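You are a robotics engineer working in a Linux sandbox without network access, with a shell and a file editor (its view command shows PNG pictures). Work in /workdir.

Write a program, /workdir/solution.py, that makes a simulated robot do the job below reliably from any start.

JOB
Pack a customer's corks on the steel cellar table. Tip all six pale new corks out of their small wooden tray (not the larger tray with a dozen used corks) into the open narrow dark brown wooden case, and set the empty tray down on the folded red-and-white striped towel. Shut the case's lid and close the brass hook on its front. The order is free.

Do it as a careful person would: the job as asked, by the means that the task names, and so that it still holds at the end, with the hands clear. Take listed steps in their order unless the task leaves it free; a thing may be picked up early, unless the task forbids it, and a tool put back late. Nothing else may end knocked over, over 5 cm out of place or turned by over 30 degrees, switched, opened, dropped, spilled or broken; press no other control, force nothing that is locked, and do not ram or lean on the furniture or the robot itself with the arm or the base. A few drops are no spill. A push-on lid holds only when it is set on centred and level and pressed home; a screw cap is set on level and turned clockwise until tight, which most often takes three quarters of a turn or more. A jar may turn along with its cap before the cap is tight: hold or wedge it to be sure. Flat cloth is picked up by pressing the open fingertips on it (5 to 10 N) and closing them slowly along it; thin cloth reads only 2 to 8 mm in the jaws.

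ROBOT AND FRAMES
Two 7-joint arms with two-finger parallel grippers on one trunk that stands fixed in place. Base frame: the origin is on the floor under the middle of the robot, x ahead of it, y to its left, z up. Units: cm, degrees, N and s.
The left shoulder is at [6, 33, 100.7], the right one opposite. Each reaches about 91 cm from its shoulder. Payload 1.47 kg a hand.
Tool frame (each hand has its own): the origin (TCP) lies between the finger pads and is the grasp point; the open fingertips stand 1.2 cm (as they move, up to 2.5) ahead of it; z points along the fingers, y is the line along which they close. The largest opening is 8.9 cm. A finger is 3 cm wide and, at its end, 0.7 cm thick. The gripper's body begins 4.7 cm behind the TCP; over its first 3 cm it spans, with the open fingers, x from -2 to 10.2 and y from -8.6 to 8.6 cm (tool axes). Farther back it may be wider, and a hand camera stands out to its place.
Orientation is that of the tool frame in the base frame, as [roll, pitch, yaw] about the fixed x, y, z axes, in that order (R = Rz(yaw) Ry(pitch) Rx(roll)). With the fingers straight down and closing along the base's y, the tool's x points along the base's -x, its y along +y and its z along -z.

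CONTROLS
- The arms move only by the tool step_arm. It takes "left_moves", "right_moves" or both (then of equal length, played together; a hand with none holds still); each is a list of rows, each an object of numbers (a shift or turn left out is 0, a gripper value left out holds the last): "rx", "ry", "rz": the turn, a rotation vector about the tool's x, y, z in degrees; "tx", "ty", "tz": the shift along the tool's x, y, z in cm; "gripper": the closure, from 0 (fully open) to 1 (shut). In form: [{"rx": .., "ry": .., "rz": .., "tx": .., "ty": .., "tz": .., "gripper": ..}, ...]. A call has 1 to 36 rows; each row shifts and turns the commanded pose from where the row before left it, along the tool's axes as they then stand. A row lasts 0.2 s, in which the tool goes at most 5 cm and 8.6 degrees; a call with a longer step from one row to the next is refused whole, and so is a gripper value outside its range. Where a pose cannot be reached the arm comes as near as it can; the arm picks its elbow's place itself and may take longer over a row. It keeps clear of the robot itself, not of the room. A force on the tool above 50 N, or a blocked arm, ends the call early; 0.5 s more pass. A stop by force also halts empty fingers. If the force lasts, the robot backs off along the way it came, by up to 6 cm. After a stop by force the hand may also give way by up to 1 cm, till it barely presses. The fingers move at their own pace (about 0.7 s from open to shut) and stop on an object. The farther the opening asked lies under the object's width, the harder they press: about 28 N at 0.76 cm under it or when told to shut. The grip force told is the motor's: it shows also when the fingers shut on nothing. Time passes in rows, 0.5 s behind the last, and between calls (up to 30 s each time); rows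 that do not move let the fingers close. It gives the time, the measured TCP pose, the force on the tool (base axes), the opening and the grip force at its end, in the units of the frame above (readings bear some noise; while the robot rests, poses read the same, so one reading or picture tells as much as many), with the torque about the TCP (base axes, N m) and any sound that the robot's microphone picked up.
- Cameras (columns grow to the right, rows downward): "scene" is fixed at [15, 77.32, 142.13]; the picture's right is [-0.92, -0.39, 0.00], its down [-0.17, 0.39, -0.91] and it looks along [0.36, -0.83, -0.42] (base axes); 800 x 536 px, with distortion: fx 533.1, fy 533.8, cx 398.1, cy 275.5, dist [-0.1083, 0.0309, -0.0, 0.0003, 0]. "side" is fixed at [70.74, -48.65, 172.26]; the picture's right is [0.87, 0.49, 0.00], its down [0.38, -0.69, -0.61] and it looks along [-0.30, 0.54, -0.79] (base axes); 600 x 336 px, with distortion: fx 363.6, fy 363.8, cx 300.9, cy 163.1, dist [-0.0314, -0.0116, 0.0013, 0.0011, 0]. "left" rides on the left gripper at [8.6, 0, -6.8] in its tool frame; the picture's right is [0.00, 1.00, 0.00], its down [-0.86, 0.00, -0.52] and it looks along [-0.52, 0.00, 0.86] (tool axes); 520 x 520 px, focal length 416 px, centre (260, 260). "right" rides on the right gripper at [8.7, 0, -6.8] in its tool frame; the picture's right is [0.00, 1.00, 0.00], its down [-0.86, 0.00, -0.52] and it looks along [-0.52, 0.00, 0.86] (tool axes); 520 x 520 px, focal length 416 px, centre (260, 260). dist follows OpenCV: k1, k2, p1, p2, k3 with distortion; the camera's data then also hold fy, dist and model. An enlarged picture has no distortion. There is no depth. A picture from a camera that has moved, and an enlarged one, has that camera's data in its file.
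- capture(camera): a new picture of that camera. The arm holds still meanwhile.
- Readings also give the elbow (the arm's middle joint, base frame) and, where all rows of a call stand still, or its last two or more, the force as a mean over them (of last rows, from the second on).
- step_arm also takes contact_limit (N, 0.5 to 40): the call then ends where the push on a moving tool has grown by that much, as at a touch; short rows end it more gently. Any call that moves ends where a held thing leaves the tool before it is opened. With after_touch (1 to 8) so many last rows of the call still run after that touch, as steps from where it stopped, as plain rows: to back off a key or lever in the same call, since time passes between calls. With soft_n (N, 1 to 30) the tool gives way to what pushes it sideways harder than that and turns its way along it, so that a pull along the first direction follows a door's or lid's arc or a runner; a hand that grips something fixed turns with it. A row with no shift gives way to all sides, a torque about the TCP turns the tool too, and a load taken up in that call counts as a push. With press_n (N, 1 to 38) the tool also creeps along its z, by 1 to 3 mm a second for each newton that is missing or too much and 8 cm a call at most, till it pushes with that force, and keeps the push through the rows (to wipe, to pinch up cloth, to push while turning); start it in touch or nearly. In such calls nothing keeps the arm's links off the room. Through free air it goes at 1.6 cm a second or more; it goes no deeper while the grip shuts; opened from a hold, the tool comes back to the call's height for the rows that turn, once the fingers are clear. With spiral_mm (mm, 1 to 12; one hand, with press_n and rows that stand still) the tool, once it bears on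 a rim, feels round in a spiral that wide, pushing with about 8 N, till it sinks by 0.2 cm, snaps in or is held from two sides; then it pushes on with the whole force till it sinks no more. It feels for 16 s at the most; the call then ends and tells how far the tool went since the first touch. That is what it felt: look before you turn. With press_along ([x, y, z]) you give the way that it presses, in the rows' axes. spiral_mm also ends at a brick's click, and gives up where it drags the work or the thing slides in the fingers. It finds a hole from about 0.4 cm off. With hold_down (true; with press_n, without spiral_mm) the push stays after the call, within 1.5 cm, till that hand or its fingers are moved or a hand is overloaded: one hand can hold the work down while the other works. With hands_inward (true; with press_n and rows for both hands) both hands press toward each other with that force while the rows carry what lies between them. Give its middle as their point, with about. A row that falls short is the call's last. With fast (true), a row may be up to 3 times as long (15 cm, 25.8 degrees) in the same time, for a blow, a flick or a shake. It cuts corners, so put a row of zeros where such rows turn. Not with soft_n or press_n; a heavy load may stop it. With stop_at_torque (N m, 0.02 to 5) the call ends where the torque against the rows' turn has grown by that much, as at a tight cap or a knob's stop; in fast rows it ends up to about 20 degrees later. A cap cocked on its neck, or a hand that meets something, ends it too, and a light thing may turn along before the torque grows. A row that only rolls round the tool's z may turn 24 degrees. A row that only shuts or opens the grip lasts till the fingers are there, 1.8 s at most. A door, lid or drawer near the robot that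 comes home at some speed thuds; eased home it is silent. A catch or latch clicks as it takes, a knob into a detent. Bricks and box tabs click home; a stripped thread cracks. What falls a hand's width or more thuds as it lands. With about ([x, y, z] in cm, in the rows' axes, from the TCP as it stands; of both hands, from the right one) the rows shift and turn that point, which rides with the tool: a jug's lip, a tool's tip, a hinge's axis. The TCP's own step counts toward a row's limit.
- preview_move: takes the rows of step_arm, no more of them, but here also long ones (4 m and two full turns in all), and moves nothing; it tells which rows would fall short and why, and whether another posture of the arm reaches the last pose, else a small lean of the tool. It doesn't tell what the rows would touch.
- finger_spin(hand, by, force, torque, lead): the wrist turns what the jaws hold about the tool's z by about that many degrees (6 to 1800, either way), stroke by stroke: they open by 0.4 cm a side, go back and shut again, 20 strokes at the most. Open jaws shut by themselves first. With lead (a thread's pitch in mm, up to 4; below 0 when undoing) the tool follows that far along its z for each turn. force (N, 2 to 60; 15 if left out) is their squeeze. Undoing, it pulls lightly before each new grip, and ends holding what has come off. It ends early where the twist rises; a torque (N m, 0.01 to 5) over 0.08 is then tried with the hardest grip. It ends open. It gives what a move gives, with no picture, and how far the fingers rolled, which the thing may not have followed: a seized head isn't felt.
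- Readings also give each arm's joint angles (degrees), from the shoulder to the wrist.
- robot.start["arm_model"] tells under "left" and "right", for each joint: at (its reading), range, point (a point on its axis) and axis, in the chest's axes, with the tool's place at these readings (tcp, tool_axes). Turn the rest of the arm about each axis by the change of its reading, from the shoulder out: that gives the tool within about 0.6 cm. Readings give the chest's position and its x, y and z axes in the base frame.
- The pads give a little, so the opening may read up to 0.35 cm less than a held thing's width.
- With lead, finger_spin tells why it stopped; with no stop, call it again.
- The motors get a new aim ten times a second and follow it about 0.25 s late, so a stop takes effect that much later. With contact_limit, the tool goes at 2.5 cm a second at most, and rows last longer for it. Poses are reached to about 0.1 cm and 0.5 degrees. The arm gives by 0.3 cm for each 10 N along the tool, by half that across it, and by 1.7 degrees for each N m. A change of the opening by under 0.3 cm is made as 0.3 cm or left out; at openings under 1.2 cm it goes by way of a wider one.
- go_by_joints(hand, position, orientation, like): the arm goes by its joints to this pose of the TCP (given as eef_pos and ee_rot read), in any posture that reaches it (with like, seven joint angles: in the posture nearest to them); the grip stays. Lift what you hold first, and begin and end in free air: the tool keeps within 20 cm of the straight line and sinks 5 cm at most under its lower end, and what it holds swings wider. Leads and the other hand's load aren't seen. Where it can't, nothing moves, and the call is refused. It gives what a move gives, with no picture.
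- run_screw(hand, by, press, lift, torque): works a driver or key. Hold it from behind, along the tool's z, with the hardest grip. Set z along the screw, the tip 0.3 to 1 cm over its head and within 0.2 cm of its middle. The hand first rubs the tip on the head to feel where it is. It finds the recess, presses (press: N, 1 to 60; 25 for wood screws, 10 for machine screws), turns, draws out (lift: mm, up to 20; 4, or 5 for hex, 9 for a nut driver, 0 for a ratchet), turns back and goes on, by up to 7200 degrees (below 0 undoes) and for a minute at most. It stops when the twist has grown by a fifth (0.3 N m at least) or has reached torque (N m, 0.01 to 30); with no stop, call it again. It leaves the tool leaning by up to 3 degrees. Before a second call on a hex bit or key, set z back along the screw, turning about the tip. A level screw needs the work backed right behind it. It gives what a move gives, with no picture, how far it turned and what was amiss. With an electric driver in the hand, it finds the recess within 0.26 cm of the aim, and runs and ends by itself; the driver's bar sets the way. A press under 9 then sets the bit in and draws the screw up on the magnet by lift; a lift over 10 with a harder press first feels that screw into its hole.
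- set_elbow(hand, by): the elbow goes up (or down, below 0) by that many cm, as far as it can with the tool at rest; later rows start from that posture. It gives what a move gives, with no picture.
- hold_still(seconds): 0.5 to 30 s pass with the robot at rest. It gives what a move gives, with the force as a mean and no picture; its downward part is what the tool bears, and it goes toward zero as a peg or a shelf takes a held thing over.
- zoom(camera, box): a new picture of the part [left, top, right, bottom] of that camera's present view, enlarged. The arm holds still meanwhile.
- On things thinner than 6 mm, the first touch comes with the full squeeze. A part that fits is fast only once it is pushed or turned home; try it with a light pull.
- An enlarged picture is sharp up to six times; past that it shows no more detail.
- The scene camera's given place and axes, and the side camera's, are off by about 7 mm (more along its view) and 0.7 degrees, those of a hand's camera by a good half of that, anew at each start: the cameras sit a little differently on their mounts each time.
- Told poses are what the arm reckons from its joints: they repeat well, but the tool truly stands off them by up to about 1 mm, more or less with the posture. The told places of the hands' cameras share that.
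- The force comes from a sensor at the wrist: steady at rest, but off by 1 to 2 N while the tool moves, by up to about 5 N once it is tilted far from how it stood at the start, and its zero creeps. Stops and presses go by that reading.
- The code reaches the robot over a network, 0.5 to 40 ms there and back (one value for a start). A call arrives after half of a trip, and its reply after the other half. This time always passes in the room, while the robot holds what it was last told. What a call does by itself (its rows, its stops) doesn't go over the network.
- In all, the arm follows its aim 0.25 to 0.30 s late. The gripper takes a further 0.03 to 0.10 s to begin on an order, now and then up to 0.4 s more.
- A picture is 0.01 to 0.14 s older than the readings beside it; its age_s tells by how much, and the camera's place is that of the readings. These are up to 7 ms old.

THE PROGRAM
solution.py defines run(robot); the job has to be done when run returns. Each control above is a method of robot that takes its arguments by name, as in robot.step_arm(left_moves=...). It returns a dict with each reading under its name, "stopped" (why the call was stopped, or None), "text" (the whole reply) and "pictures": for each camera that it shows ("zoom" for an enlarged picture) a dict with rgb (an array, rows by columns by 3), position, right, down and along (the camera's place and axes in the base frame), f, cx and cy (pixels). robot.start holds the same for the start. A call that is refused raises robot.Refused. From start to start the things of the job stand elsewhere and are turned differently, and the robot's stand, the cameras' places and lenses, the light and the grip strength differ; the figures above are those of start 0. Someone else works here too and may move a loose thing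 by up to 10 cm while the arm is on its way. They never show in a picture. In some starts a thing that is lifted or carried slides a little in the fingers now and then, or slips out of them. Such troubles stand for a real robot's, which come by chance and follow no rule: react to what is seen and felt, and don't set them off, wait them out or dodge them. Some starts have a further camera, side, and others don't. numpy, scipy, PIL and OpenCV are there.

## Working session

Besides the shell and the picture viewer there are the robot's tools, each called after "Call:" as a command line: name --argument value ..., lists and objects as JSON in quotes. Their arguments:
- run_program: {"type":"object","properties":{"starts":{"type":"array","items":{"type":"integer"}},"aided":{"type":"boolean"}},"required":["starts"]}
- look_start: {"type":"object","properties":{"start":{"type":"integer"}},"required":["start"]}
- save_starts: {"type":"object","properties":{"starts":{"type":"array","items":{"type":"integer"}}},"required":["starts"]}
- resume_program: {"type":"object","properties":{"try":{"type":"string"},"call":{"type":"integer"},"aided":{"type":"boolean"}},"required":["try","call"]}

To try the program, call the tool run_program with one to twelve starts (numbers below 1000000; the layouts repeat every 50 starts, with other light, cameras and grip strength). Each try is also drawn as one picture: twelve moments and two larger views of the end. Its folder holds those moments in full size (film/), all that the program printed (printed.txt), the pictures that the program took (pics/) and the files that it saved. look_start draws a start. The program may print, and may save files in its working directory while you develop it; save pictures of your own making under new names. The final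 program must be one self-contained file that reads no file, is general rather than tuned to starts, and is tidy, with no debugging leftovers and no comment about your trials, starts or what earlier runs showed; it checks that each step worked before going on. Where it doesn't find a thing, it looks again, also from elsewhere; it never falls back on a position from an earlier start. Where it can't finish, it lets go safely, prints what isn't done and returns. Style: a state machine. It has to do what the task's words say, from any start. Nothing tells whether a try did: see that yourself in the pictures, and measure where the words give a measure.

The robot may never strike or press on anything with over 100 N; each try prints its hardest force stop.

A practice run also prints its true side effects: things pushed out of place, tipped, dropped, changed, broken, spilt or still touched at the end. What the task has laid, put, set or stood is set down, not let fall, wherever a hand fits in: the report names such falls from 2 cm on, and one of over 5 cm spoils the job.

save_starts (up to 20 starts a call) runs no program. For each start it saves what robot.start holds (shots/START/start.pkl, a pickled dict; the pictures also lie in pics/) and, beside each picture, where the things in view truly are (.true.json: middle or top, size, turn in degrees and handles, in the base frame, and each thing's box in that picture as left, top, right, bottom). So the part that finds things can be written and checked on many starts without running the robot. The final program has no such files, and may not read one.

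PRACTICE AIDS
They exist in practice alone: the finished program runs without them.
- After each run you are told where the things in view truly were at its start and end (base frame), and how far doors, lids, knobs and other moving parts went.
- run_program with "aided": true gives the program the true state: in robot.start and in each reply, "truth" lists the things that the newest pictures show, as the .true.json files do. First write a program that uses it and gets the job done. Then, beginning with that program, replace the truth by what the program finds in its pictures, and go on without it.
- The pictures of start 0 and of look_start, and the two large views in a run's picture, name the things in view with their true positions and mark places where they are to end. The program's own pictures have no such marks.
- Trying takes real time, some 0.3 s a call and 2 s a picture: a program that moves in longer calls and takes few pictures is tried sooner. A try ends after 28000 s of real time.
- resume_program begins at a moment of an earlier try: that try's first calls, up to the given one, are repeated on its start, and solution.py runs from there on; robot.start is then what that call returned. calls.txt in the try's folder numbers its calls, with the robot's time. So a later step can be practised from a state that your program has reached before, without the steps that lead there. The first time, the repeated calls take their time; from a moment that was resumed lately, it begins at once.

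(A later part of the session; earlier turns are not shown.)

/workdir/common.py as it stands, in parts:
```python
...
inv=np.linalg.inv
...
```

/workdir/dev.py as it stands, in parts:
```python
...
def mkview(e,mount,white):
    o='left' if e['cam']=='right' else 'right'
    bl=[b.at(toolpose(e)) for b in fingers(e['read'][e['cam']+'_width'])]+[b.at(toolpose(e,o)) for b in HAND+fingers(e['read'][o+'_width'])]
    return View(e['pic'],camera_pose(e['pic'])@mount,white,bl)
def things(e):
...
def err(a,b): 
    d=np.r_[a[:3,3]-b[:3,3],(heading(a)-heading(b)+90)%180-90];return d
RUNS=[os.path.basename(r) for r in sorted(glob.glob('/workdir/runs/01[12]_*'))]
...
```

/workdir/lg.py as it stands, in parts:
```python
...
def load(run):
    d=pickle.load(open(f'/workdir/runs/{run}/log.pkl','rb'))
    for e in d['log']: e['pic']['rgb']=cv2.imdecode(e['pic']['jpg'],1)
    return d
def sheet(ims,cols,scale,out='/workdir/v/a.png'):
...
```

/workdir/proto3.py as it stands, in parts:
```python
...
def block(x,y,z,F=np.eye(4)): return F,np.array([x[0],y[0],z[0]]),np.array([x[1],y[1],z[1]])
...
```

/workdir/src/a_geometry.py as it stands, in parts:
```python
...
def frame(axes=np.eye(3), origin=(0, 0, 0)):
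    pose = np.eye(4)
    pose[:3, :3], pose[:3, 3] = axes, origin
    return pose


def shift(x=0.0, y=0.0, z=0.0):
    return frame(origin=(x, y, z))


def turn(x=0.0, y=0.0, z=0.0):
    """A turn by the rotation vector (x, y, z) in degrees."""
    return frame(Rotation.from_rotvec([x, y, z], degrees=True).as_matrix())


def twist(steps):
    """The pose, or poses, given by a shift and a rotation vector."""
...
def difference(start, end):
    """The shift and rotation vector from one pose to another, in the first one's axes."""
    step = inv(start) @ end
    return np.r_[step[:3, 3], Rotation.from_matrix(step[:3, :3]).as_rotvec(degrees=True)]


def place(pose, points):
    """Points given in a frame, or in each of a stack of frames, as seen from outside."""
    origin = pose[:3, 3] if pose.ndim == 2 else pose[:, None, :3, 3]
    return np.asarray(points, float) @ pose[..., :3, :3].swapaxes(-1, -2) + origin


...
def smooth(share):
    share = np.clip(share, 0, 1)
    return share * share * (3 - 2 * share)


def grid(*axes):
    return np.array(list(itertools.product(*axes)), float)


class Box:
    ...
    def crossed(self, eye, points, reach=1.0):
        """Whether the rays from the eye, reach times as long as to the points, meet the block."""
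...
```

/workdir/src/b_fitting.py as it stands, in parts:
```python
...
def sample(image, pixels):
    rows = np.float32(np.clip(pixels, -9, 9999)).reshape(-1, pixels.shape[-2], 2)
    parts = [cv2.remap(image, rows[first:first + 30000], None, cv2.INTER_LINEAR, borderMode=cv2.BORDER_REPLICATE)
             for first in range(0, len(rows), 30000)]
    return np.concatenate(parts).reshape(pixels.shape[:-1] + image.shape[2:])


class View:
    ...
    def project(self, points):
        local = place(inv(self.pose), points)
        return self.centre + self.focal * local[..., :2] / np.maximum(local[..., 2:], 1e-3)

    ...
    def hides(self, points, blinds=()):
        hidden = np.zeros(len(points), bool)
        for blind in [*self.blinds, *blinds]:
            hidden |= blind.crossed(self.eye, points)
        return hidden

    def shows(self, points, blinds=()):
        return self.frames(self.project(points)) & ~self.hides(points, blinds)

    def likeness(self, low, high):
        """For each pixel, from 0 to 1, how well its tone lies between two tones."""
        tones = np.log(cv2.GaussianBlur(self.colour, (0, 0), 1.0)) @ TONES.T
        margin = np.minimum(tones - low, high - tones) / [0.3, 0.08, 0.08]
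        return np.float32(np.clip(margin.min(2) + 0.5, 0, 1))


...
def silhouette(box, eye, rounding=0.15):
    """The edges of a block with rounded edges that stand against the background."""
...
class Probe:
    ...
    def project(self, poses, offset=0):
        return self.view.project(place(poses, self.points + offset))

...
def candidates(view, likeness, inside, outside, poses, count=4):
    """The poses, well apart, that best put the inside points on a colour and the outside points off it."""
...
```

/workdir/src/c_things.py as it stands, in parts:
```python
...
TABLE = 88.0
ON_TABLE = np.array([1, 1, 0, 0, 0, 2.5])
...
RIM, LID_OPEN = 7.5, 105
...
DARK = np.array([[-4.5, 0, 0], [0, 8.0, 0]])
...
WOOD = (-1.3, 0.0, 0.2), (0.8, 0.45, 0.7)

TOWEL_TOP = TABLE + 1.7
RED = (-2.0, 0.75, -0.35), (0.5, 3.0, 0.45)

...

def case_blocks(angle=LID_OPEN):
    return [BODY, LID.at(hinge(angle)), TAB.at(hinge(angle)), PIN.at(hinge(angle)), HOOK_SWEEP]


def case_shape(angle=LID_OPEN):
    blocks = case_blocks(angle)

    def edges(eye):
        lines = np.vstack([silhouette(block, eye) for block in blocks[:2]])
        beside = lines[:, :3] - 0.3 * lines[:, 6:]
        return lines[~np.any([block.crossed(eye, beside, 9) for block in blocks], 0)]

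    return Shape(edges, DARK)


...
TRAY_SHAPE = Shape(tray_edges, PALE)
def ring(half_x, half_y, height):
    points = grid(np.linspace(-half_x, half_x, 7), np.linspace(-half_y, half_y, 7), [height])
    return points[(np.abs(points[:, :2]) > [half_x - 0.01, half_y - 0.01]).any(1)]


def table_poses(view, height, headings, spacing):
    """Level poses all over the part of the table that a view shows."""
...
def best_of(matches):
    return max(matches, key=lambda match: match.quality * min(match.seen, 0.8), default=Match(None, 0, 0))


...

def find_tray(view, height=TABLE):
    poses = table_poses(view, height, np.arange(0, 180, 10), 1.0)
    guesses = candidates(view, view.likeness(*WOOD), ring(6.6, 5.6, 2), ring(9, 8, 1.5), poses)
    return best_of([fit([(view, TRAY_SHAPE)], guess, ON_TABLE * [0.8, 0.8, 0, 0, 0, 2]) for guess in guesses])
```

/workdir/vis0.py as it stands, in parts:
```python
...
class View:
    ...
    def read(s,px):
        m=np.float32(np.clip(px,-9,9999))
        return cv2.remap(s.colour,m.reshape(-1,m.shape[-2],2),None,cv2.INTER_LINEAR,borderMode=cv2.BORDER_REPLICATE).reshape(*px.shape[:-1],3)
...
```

View /workdir/v/a.png

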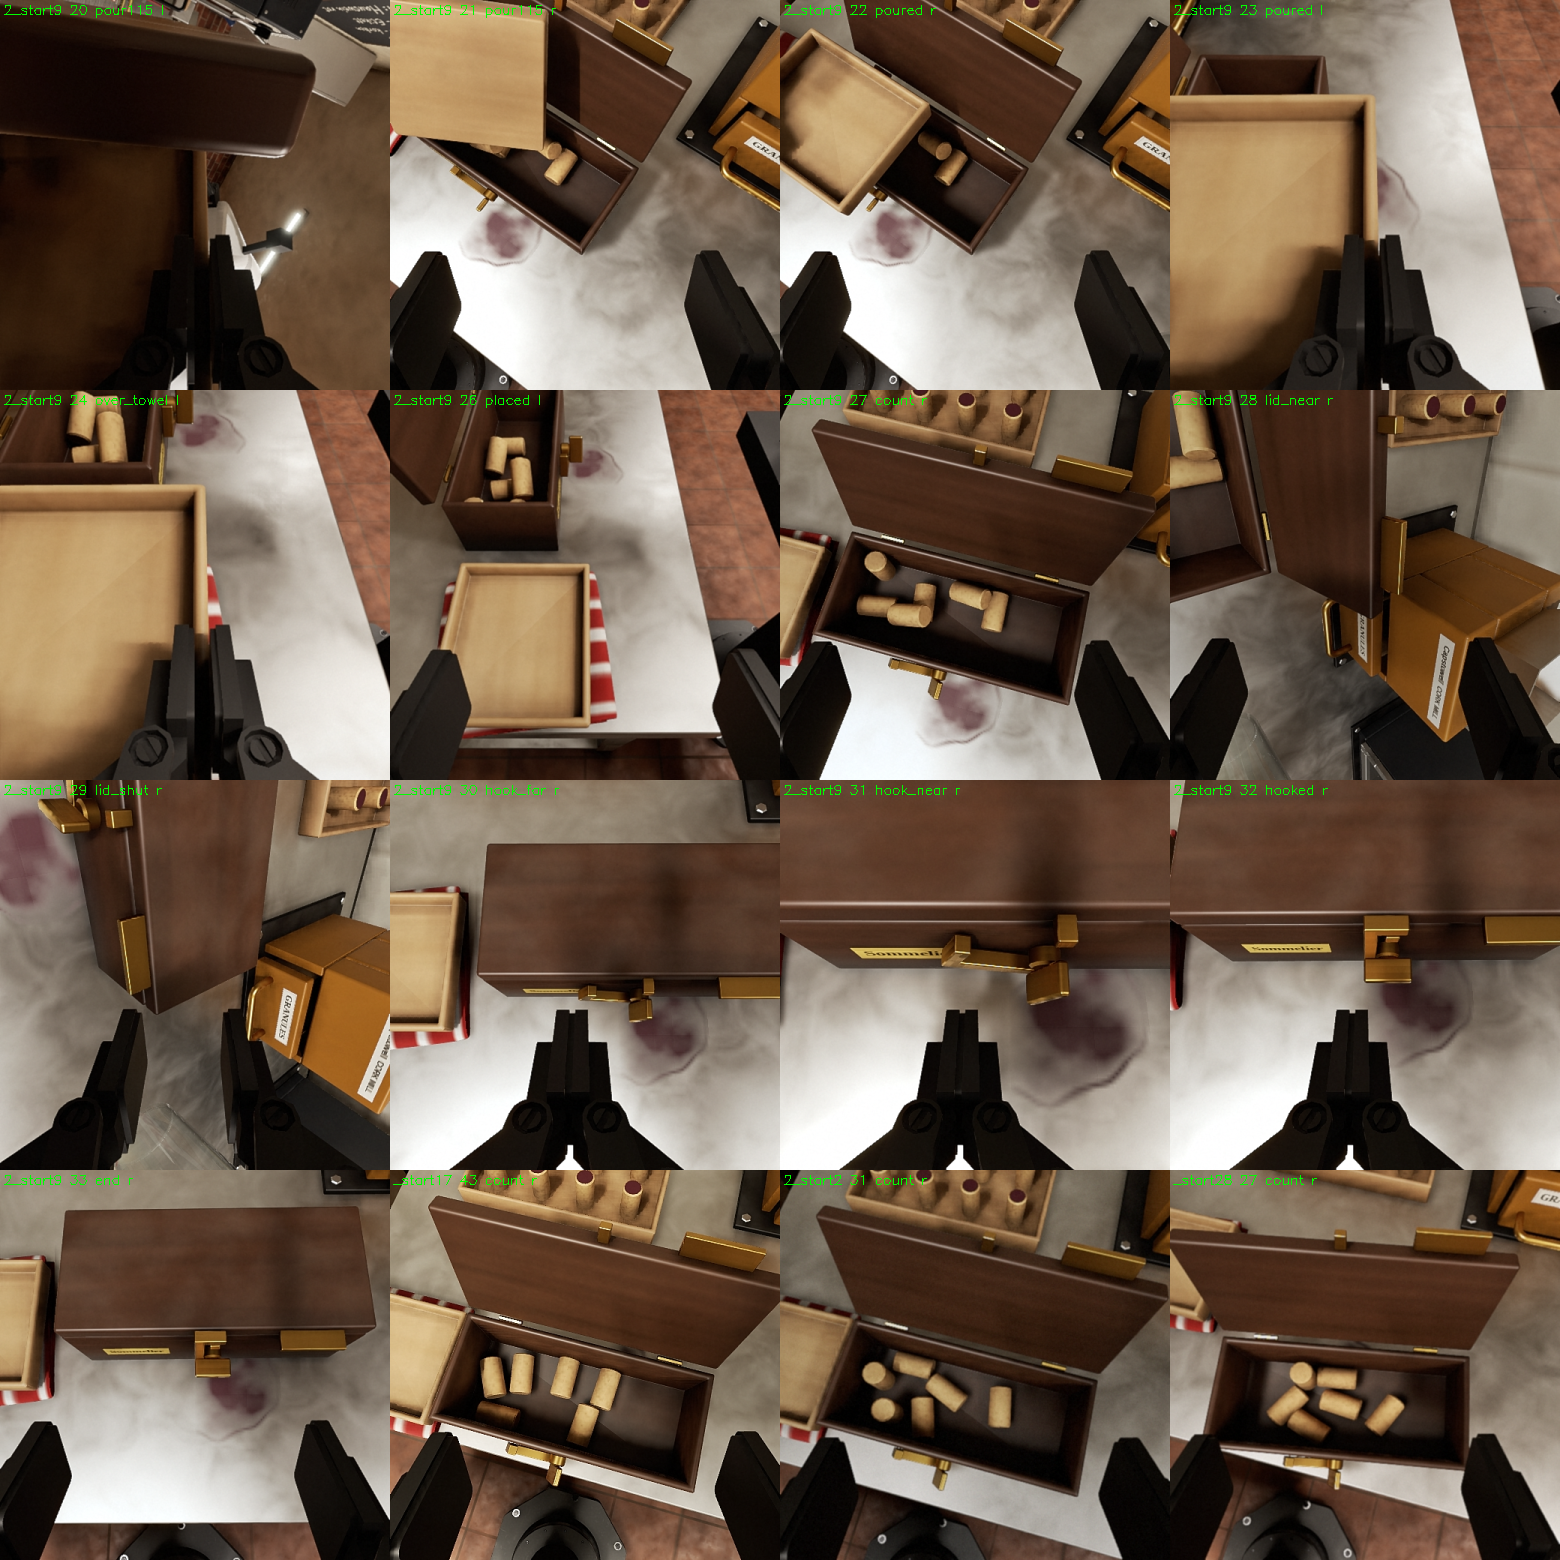

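```bash
cd /workdir && cat > t5.py <<'E'
from dev import *
M=pickle.load(open('mounts3.pkl','rb'));R={};ims=[]
rng=np.random.default_rng(1);acc={}
for run in RUNS[8:]:
    for e in lg.load(run)['log']:
        th=things(e);k=(e['tag'],e['cam'][0])
        if k[0] not in('count','lid_near','lid_shut','hook_far','hook_near','hooked','end','watch','take_far','placed','poured') or 'case' not in th: continue
        v=mkview(e,*M[run,e['cam']])
        if k[0] in('watch','take_far','poured'): v.blinds.append(TRAY.at(th['tray']))
        m=fit([(v,case_shape(th['lid']))],th['case']@twist(rng.normal(size=6)*ON_TABLE*.3),ON_TABLE*.5);d=err(m.pose,th['case'])
        R.setdefault(k,[]).append(np.r_[d,m.quality,m.seen])
        if k[0] in('hook_near','hooked'):
            U,V=np.meshgrid(np.arange(8,-3,-.02),np.arange(11,0,-.02))
            C=m.pose if abs(d[1])<.5 else th['case']
            acc.setdefault(k[0],[]).append(sample(v.colour,v.project(place(C,np.stack([U*0-6.7,U,V],-1)))))
            if run==RUNS[-1]: print(k,np.round(place(inv(C),v.eye),1),th['hook'])
np.set_printoptions(precision=2,suppress=True,linewidth=150)
for k,v in R.items():
    v=np.array(v);print(k,'mean',v.mean(0),'sd',v.std(0)[[0,1,3]],'max',np.abs(v).max(0)[[0,1,3]],v[:,4].min().round(2))
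for k,a in acc.items():
    for im in(np.median(a,0),a[2]):
        im=np.clip(220*im**.7,0,255).astype(np.uint8)
        for y in range(-2,8): im[::5,int((8-y)*50)]=(0,255,0)
        for z in range(1,11): im[int((11-z)*50),::5]=(0,255,0)
        ims.append((k,im))
lg.sheet(ims,2,1.2)
E
python3 t5.py
```

```text
('hook_near', 'r') [-10.8   3.6  19.9] 70.0
('hooked', 'r') [-12.8   1.6  24.9] 0.0
('take_far', 'l') mean [ 0.22 -0.05  0.    0.11  0.8   0.22] sd [0.07 0.14 0.2 ] max [0.3  0.26 0.37] 0.71
('watch', 'r') mean [ 0.08 -0.05 -0.   -0.12  0.64  0.46] sd [0.22 0.17 0.43] max [0.49 0.36 0.83] 0.51
('poured', 'r') mean [ 0.07 -0.05  0.   -0.4   0.67  0.68] sd [0.17 0.16 0.16] max [0.44 0.32 0.59] 0.55
('poured', 'l') mean [0.05 0.03 0.   0.05 0.69 0.19] sd [0.1  0.21 0.35] max [0.25 0.41 0.62] 0.62
('placed', 'l') mean [ 0.15 -0.34  0.   -0.09  0.53  0.63] sd [0.1  0.18 0.67] max [0.35 0.57 1.66] 0.42
('count', 'r') mean [-0.01 -0.08 -0.    0.02  0.54  0.95] sd [0.16 0.18 0.16] max [0.26 0.4  0.37] 0.43
('lid_near', 'r') mean [-0.03 -0.04 -0.    0.47  0.66  0.42] sd [0.13 0.17 0.17] max [0.27 0.29 0.68] 0.62
('lid_shut', 'r') mean [-0.01 -0.04 -0.    0.2   0.82  0.54] sd [0.17 0.17 0.26] max [0.36 0.35 0.59] 0.66
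('hook_far', 'r') mean [-0.06 -0.01 -0.    0.11  0.74  0.75] sd [0.18 0.19 0.18] max [0.3  0.26 0.51] 0.58
('hook_near', 'r') mean [-0.03 -0.15 -0.    0.1   0.8   0.19] sd [0.14 0.16 0.16] max [0.24 0.35 0.52] 0.68
('hooked', 'r') mean [-0.02 -0.18 -0.    0.3   0.83  0.38] sd [0.15 0.17 0.2 ] max [0.27 0.43 0.61] 0.77
('end', 'r') mean [-0.05 -0.14 -0.    0.39  0.69  0.98] sd [0.2  0.17 0.24] max [0.33 0.43 0.71] 0.53
```

View /workdir/v/a.png

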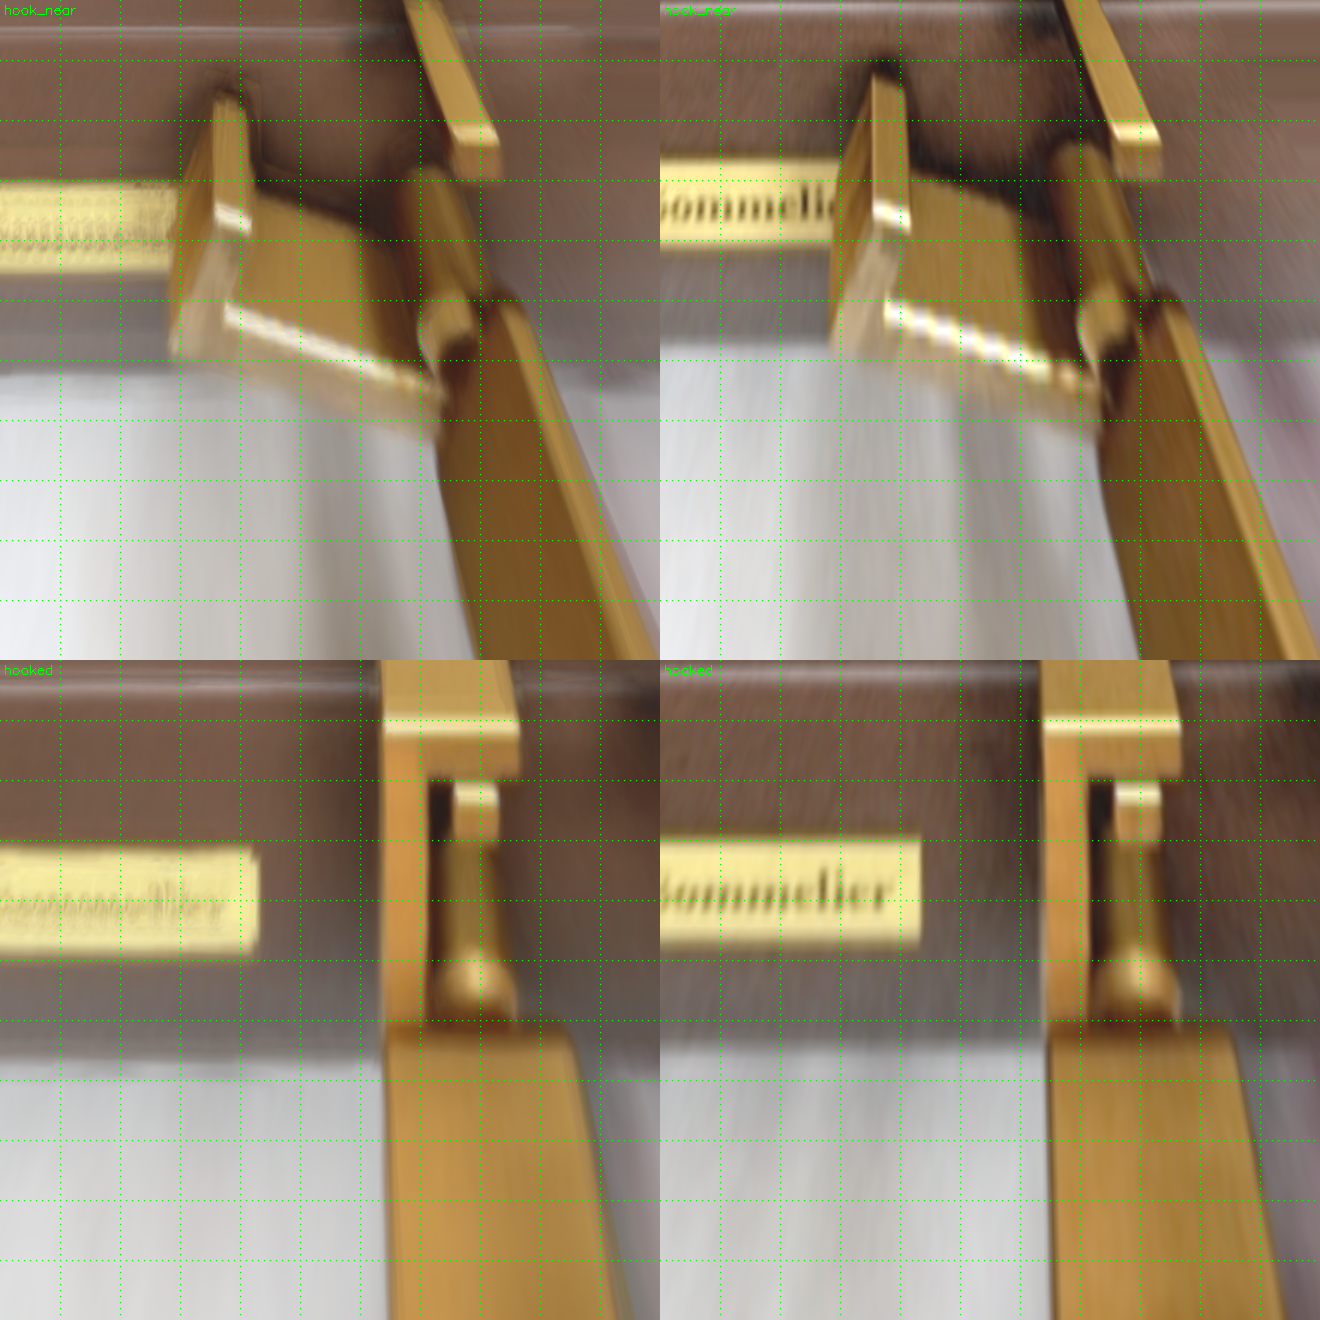

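```bash
cd /workdir && python3 - <<'E'
s=open('src/c_things.py').read()
s=s[:s.index('def find_tray(')]
s=s.replace('''TOWEL_TOP = TABLE + 1.7
''','''# The hook's frame: origin on its pivot, axes those of the case when it is closed.
HOOK_ARM = Box((-1.2, -0.2), (0.9, 1.6), (0.5, 5.3))
HOOK_HEAD = Box((-1.2, -0.2), (-0.6, 1.6), (4.6, 5.3))
BRASS = np.array([[3.0, 0, 0], [0, 0, 6.0]])

CORK_LENGTH, CORK_WIDTH = 4.4, 2.4
CORK = (-1.5, -0.05, 0.17), (0.9, 0.45, 0.95)
WINE = (-3.0, 0.45, -0.6), (0.0, 3.0, 0.12)

TOWEL_TOP = TABLE + 1.7
''')
s=s.replace('''def case_blocks(''','''def hook_pivot(angle):
    return shift(-5.5, 0, 4.5) @ turn(x=-angle)


def case_blocks(''')
s=s.replace('''def case_shape(angle=LID_OPEN):
    blocks = case_blocks(angle)

    def edges(eye):
        lines = np.vstack([silhouette(block, eye) for block in blocks[:2]])
        beside = lines[:, :3] - 0.3 * lines[:, 6:]
        return lines[~np.any([block.crossed(eye, beside, 9) for block in blocks], 0)]

    return Shape(edges, DARK)
''','''def joint_shape(blocks, others, contrast, rounding=0.15):
    """The common silhouette of some blocks, but for where other blocks lie beside it."""
    def edges(eye):
        lines = np.vstack([silhouette(block, eye, rounding) for block in blocks])
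        beside = lines[:, :3] - 0.3 * lines[:, 6:]
        return lines[~np.any([block.crossed(eye, beside, 9) for block in blocks + others], 0)]

    return Shape(edges, contrast)


def case_shape(angle=LID_OPEN):
    blocks = case_blocks(angle)
    return joint_shape(blocks[:2], blocks[2:], DARK)
''')
s+='''def share(view, likeness, points):
    """How much of a colour there is at those of the points that the view shows."""
    points = points[view.shows(points)]
    return sample(likeness, view.project(points)).mean() if len(points) else 0.0


def as_small_tray(view, match):
    """Mark a match down unless it is wood inside, ends at its walls and holds no wine-stained corks."""
    wood, floor = view.likeness(*WOOD), place(match.pose, grid(np.arange(-6, 6.1, 0.5), np.arange(-5, 5.1, 0.5), [2]))
    inside = share(view, wood, floor)
    outside = share(view, wood, place(match.pose, ring(9, 8, 1.5)))
    stained = share(view, view.likeness(*WINE), floor) > 0.02
    return match._replace(quality=match.quality * smooth((inside - outside) / 0.6) * (not stained))


def find_tray(view, height=TABLE):
    poses = table_poses(view, height, np.arange(0, 180, 10), 1.0)
    guesses = candidates(view, view.likeness(*WOOD), ring(6.6, 5.6, 2), ring(9, 8, 1.5), poses)
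    return best_of([as_small_tray(view, fit([(view, TRAY_SHAPE)], guess, 1.2 * ON_TABLE)) for guess in guesses])


def plan_view(view, likeness, pose, half_x, half_y, cell):
    """A colour as it lies on the plane of a frame: the points, its likeness there, and which are seen."""
    rows, columns = np.arange(-half_x, half_x + 0.01, cell), np.arange(-half_y, half_y + 0.01, cell)
    points = place(pose, grid(rows, columns, [0]))
    seen = np.float32(view.shows(points)).reshape(len(rows), len(columns))
    points = points.reshape(seen.shape + (3,))
    return points, sample(likeness, view.project(points)) * seen, seen


def stencil(length, width, angle, cell, size):
    """A turned rectangle in the middle of a square plan of cells."""
    cells = grid(*[np.arange(-size, size + 1) * cell] * 2)
    local = np.abs(cells @ turn(z=angle)[:2, :2])
    margin = (np.array([length, width]) / 2 - local).min(1)
    return np.float32(np.clip(margin / cell + 0.5, 0, 1)).reshape(2 * size + 1, -1)


def correlate(plan, kernel):
    return cv2.filter2D(plan, -1, kernel, borderType=cv2.BORDER_CONSTANT)


def find_towel(view):
    cell = 0.4
    points, red, seen = plan_view(view, view.likeness(*RED), shift(60, 5, TOWEL_TOP), 40, 55, cell)
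    cloth = cv2.morphologyEx(red, cv2.MORPH_CLOSE, np.ones((7, 7)))
    evidence = (cloth - 0.2) * seen
    best = Match(None, 0, 0)
    for angle in range(0, 90, 3):
        square = stencil(16, 16, angle, cell, 30)
        scores = correlate(evidence, square / square.sum())
        spot = np.unravel_index(scores.argmax(), scores.shape)
        if scores[spot] > best.quality:
            best = Match(shift(*points[spot]) @ turn(z=angle), scores[spot], correlate(seen, square / square.sum())[spot])
    return best._replace(quality=best.quality / max(best.seen, 0.3))


def find_corks(view, plane, half_x, half_y, blinds=(), alone=False):
    """The corks about a frame's plane, each with x along it; if alone, only those that touch no wood."""
    cell, size = 0.2, 20
    points, cork, seen = plan_view(view, view.likeness(*CORK), plane, half_x, half_y, cell)
    seen *= ~view.hides(points.reshape(-1, 3), blinds).reshape(seen.shape)
    cork *= seen
    angles = [*range(0, 180, 15), 0]
    stencils = [stencil(CORK_LENGTH, CORK_WIDTH, angle, cell, size) for angle in angles[:-1]]
    stencils.append(np.minimum(*(stencil(2.6, 2.6, angle, cell, size) for angle in (0, 45))))
    spots = []

    def covered(spots):
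        plan = np.zeros(np.add(cork.shape, 2 * size), np.float32)
        for kind, row, column in spots:
            plan[row:row + 2 * size + 1, column:column + 2 * size + 1] += cv2.dilate(stencils[kind], np.ones((3, 3)))
        return np.clip(plan[size:-size, size:-size], 0, 1)

    def best_spot(others):
        evidence = cork * (1 - covered(others)) - (seen - cork) - 0.02
        gains = np.array([correlate(evidence, kernel) for kernel in stencils]) * cell ** 2
        return np.unravel_index(gains.argmax(), gains.shape), gains.max()

    while len(spots) < 8:
        spot, gain = best_spot(spots)
        if gain < 2:
            break
        spots.append(spot)
        for index in range(len(spots)):
            spots[index] = best_spot(spots[:index] + spots[index + 1:])[0]
    return [frame(plane[:3, :3], points[row, column]) @ turn(z=angles[kind]) for kind, row, column in spots]


def corks_in(view, case):
    walls = [Box((-5.5, -4.8), (-12.5, 12.5), (0, RIM))] + [Box((-5.5, 5.5), y, (0, RIM)) for y in ((-12.5, -11.8), (11.8, 12.5))]
    return find_corks(view, case @ shift(z=2.2), 5.2, 12.2, [wall.at(case) for wall in walls])


def lid_angle(view, case):
    """The lid's angle and the case's pose that together fit the picture best."""
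    angles = (0, 4, 8, 15, 25, 40, 60, 80, 95, LID_OPEN)
    matches = [fit([(view, case_shape(angle))], case, 0.5 * ON_TABLE, search=3) for angle in angles]
    return max(zip(angles, matches), key=lambda pair: pair[1].quality)


def hook_angle(view, case):
    shape = joint_shape([HOOK_ARM, HOOK_HEAD], [], BRASS, 0.05)
    spread = (0.08, 0.08, 0.05, 6, 0, 0)
    match = best_of([fit([(view, shape)], case @ hook_pivot(angle), spread) for angle in range(0, 80, 10)])
    return -difference(case, match.pose)[3], match.quality
'''
open('src/c_things.py','w').write(s)
E
cat > t6.py <<'E'
from dev import *
M=pickle.load(open('mounts3.pkl','rb'));ims=[];o=''
for run in RUNS:
    o+='\n'+run[-8:]
    for e in lg.load(run)['log']:
        th=things(e);k=(e['tag'],e['cam'][0])
        if k[0] not in('count','hook_far','hooked','end') and k!=('survey','l'): continue
        v=mkview(e,*M[run,e['cam']]);t=time.time()
        if k[0]=='survey':
            m=find_towel(v);d=err(m.pose,th['towel']);d[3]=(d[3]+45)%90-45;o+=f' towel {np.round(d[[0,1,3]],1)} {m.quality:.2f} {m.seen:.2f} falsetray {find_tray(v).quality:.2f}'
        elif k[0]=='count':
            C=fit([(v,case_shape())],th['case'],ON_TABLE*.3).pose;K=corks_in(v,C);o+=f' n {len(K)}'
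            im=e['pic']['rgb'].copy()
            for P in K: cv2.polylines(im,[v.project(place(P,[[2.2,1.2,0],[2.2,-1.2,0],[-2.2,-1.2,0],[-2.2,1.2,0]])).astype(np.int32)],True,(0,255,0))
            c=v.project(place(C,[[0,0,4]]))[0].astype(int);ims.append((f'{run} {len(K)}',im[max(0,c[1]-110):c[1]+110,max(0,c[0]-190):c[0]+190]))
        elif k[0] in('hook_far','end'):
            a,m=lid_angle(v,th['case']);h,q=hook_angle(v,m.pose);o+=f" lid {a}/{th['lid']:.0f} {m.quality:.2f} hook {h:.0f}/{th['hook']:.0f} {q:.2f}"
print(o);lg.sheet(ims,4,1.0001)
E
time python3 t6.py
```

```text
_start19 towel [-0.4  0.2  0. ] 0.65 1.00 falsetray 0.00 n 4 lid 0/-0 0.79 hook -6/70 0.39 lid 0/-0 0.59 hook -1/0 0.66
1_start2 towel [-0.6 -0.4  0. ] 0.64 1.00 falsetray 0.00 n 0 lid 0/-0 0.75 hook 58/70 0.45 lid 0/-0 0.61 hook 1/0 0.82
_start28 towel [-1.   0.5  2. ] 0.61 1.00 falsetray 0.49 n 8 lid 15/16 0.87 hook 59/70 0.32 lid 25/22 0.63 hook 0/0 0.51
1_start3 towel [-0.8 -0.5  0. ] 0.55 1.00 falsetray 0.52 n 6 lid 25/18 0.61 hook 40/70 0.08 lid 15/22 0.71 hook 1/0 0.41
1_start4 towel [-0.6  0.2  3. ] 0.61 1.00 falsetray 0.49 n 0 lid 0/-0 0.90 hook 70/70 0.62 lid 0/-0 0.73 hook -0/0 0.86
1_start5 towel [-1.6 -0.2 -5. ] 0.63 1.00 falsetray 0.06 n 5 lid 0/-0 0.78 hook 53/70 0.42 lid 0/-0 0.75 hook 1/0 0.70
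1_start6 towel [-1.1  0.2  1. ] 0.66 1.00 falsetray 0.00 n 5 lid 4/-0 0.80 hook 34/70 0.37 lid 4/-0 0.73 hook 1/0 0.83
1_start8 towel [-0.2  0.2  3. ] 0.60 1.00 falsetray 0.42 n 6 lid 0/-0 0.62 hook 5/70 0.32 lid 0/-0 0.52 hook 0/0 0.80
_start10 towel [-1. -0.  3.] 0.62 1.00 falsetray 0.53 n 6 lid 0/-0 0.65 hook -7/70 0.23 lid 0/-0 0.70 hook 0/0 0.83
_start11 towel [-0.4 -0.   3. ] 0.59 1.00 falsetray 0.37 n 6 lid 0/-0 0.71 hook 34/70 0.48 lid 0/-0 0.66 hook 0/0 0.77
_start12 towel [-0.7 -0.2  3. ] 0.63 1.00 falsetray 0.36 n 5 lid 4/-0 0.75 hook 36/70 0.41 lid 0/-0 0.80 hook 1/0 0.84
_start17 towel [-0.1 -0.2  3. ] 0.63 1.00 falsetray 0.00 n 5 lid 0/-0 0.77 hook 34/70 0.53 lid 0/-0 0.86 hook -0/0 0.85
2_start2 towel [-0.6 -0.4  0. ] 0.64 1.00 falsetray 0.00 n 6 lid 0/-0 0.63 hook 50/70 0.47 lid 0/-0 0.55 hook 0/0 0.83
_start28 towel [-0.6 -0.3 -1. ] 0.61 1.00 falsetray 0.49 n 6 lid 0/-0 0.92 hook 36/70 0.48 lid 0/-0 0.75 hook 1/0 0.74
2_start3 towel [-0.8 -0.5  0. ] 0.55 1.00 falsetray 0.54 n 5 lid 0/-0 0.77 hook 69/70 0.63 lid 0/-0 0.56 hook -0/0 0.74
2_start4 towel [-0.6  0.2  3. ] 0.61 1.00 falsetray 0.49 n 5 lid 0/-0 0.73 hook 61/70 0.52 lid 0/-0 0.67 hook -0/0 0.83
2_start8 towel [-0.2  0.2  3. ] 0.59 1.00 falsetray 0.42 n 4 lid 0/-0 0.58 hook -6/70 0.28 lid 0/-0 0.66 hook 1/0 0.79
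2_start9 towel [-1.  -0.3  0. ] 0.58 1.00 falsetray 0.56 n 5 lid 0/-0 0.94 hook 34/70 0.49 lid 0/-0 0.76 hook 1/0 0.80
real	1m7.432s
user	1m7.153s
sys	0m1.599s
```

View /workdir/v/a.png

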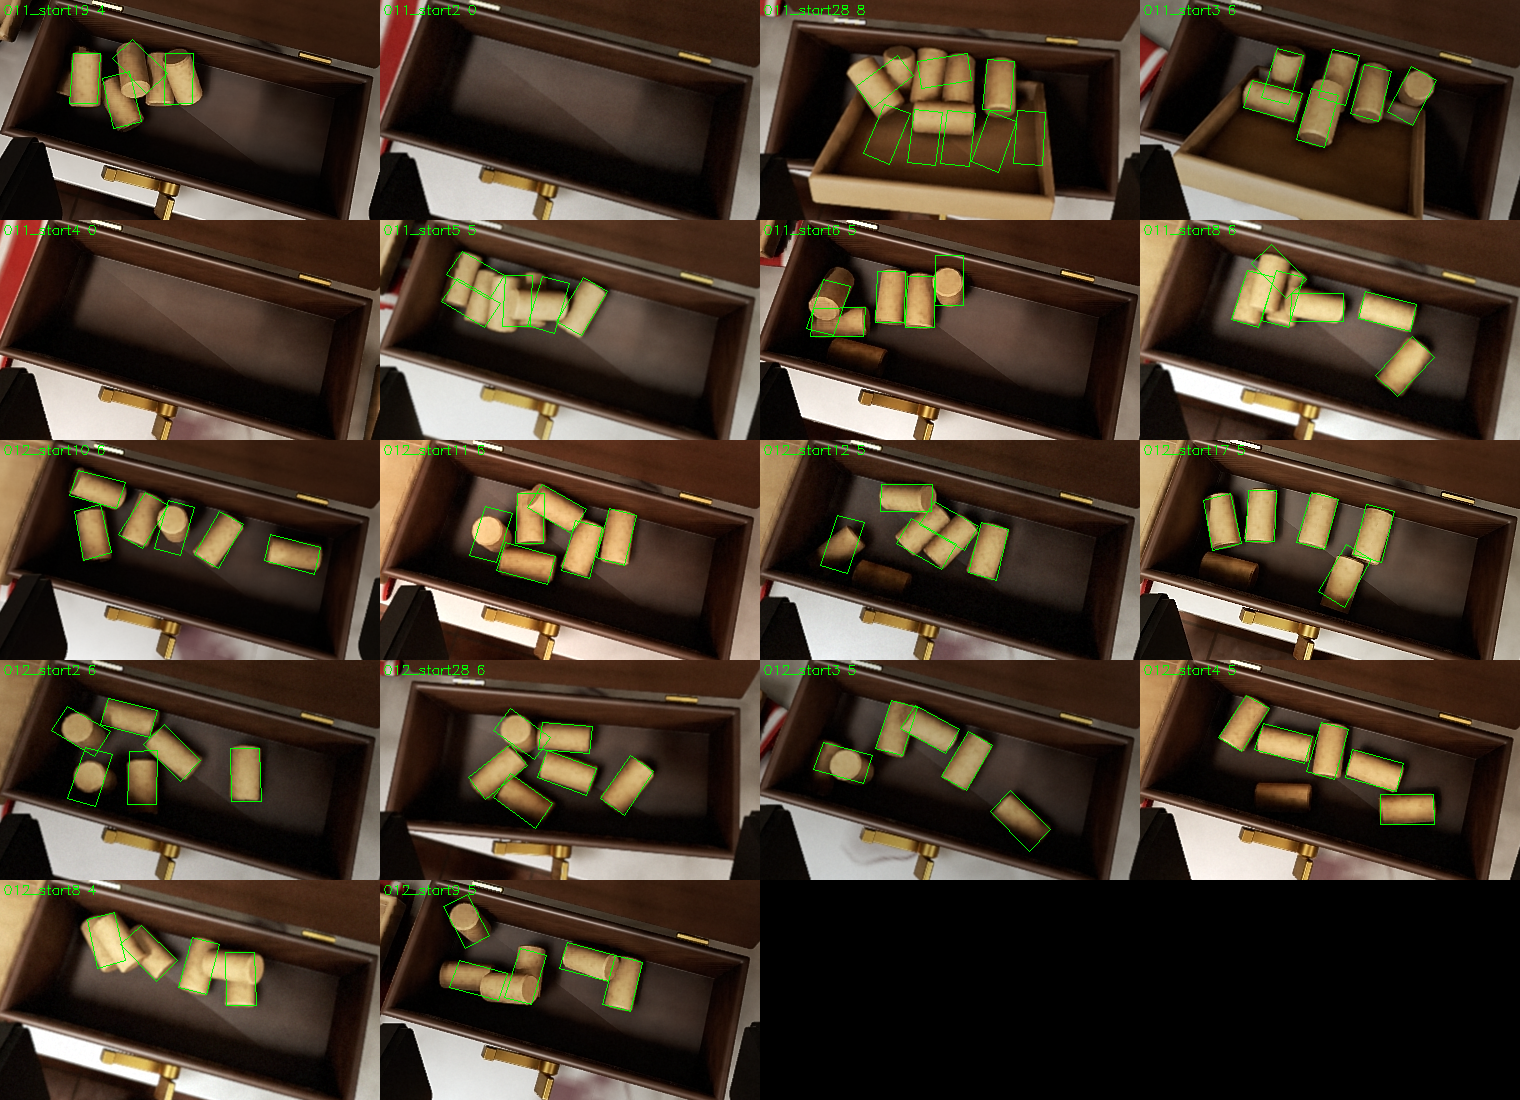

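```bash
cd /workdir && cat > t7.py <<'E'
from dev import *
M=pickle.load(open('mounts3.pkl','rb'));ims=[]
for run in RUNS[8:]:
    for e in lg.load(run)['log']:
        th=things(e);k=(e['tag'],e['cam'][0])
        if k==('survey','l') and len(ims)<6:
            v=mkview(e,*M[run,e['cam']]);m=find_tray(v)
            if m.quality>.3:
                im=e['pic']['rgb'].copy();im[v.likeness(*WINE)>.5]=(0,0,255)
                cv2.polylines(im,[v.project(place(m.pose,[[7.5,6.5,2],[7.5,-6.5,2],[-7.5,-6.5,2],[-7.5,6.5,2]])).astype(np.int32)],True,(0,255,0));ims.append((run,im))
        if k==('count','r'):
            v=mkview(e,*M[run,e['cam']])
            P=np.array([t['centre'] for t in e['truth'] if 'used' in t['name']]).reshape(-1,3)+[0,0,2.2];P=P[v.shows(P,[b.at(th['case']) for b in case_blocks()])]
            if len(P): print(np.round(np.median(np.log(sample(v.colour,v.project(P)))@TONES.T,0),2),end='')
lg.sheet(ims,3,.9);print([(t['name'],t['size']) for t in e['truth'] if 'tray' in t['name']])
E
python3 t7.py
```

```text
[-1.29  0.78 -0.17][-1.03  0.73 -0.16][-1.22  0.75 -0.17][-1.09  0.73 -0.14][-1.24  0.78 -0.19][-1.33  0.78 -0.17][-1.26  0.76 -0.14][-1.07  0.72 -0.13][-1.38  0.78 -0.17][('cork tray', [15.0, 13.0, 2.2])]
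```

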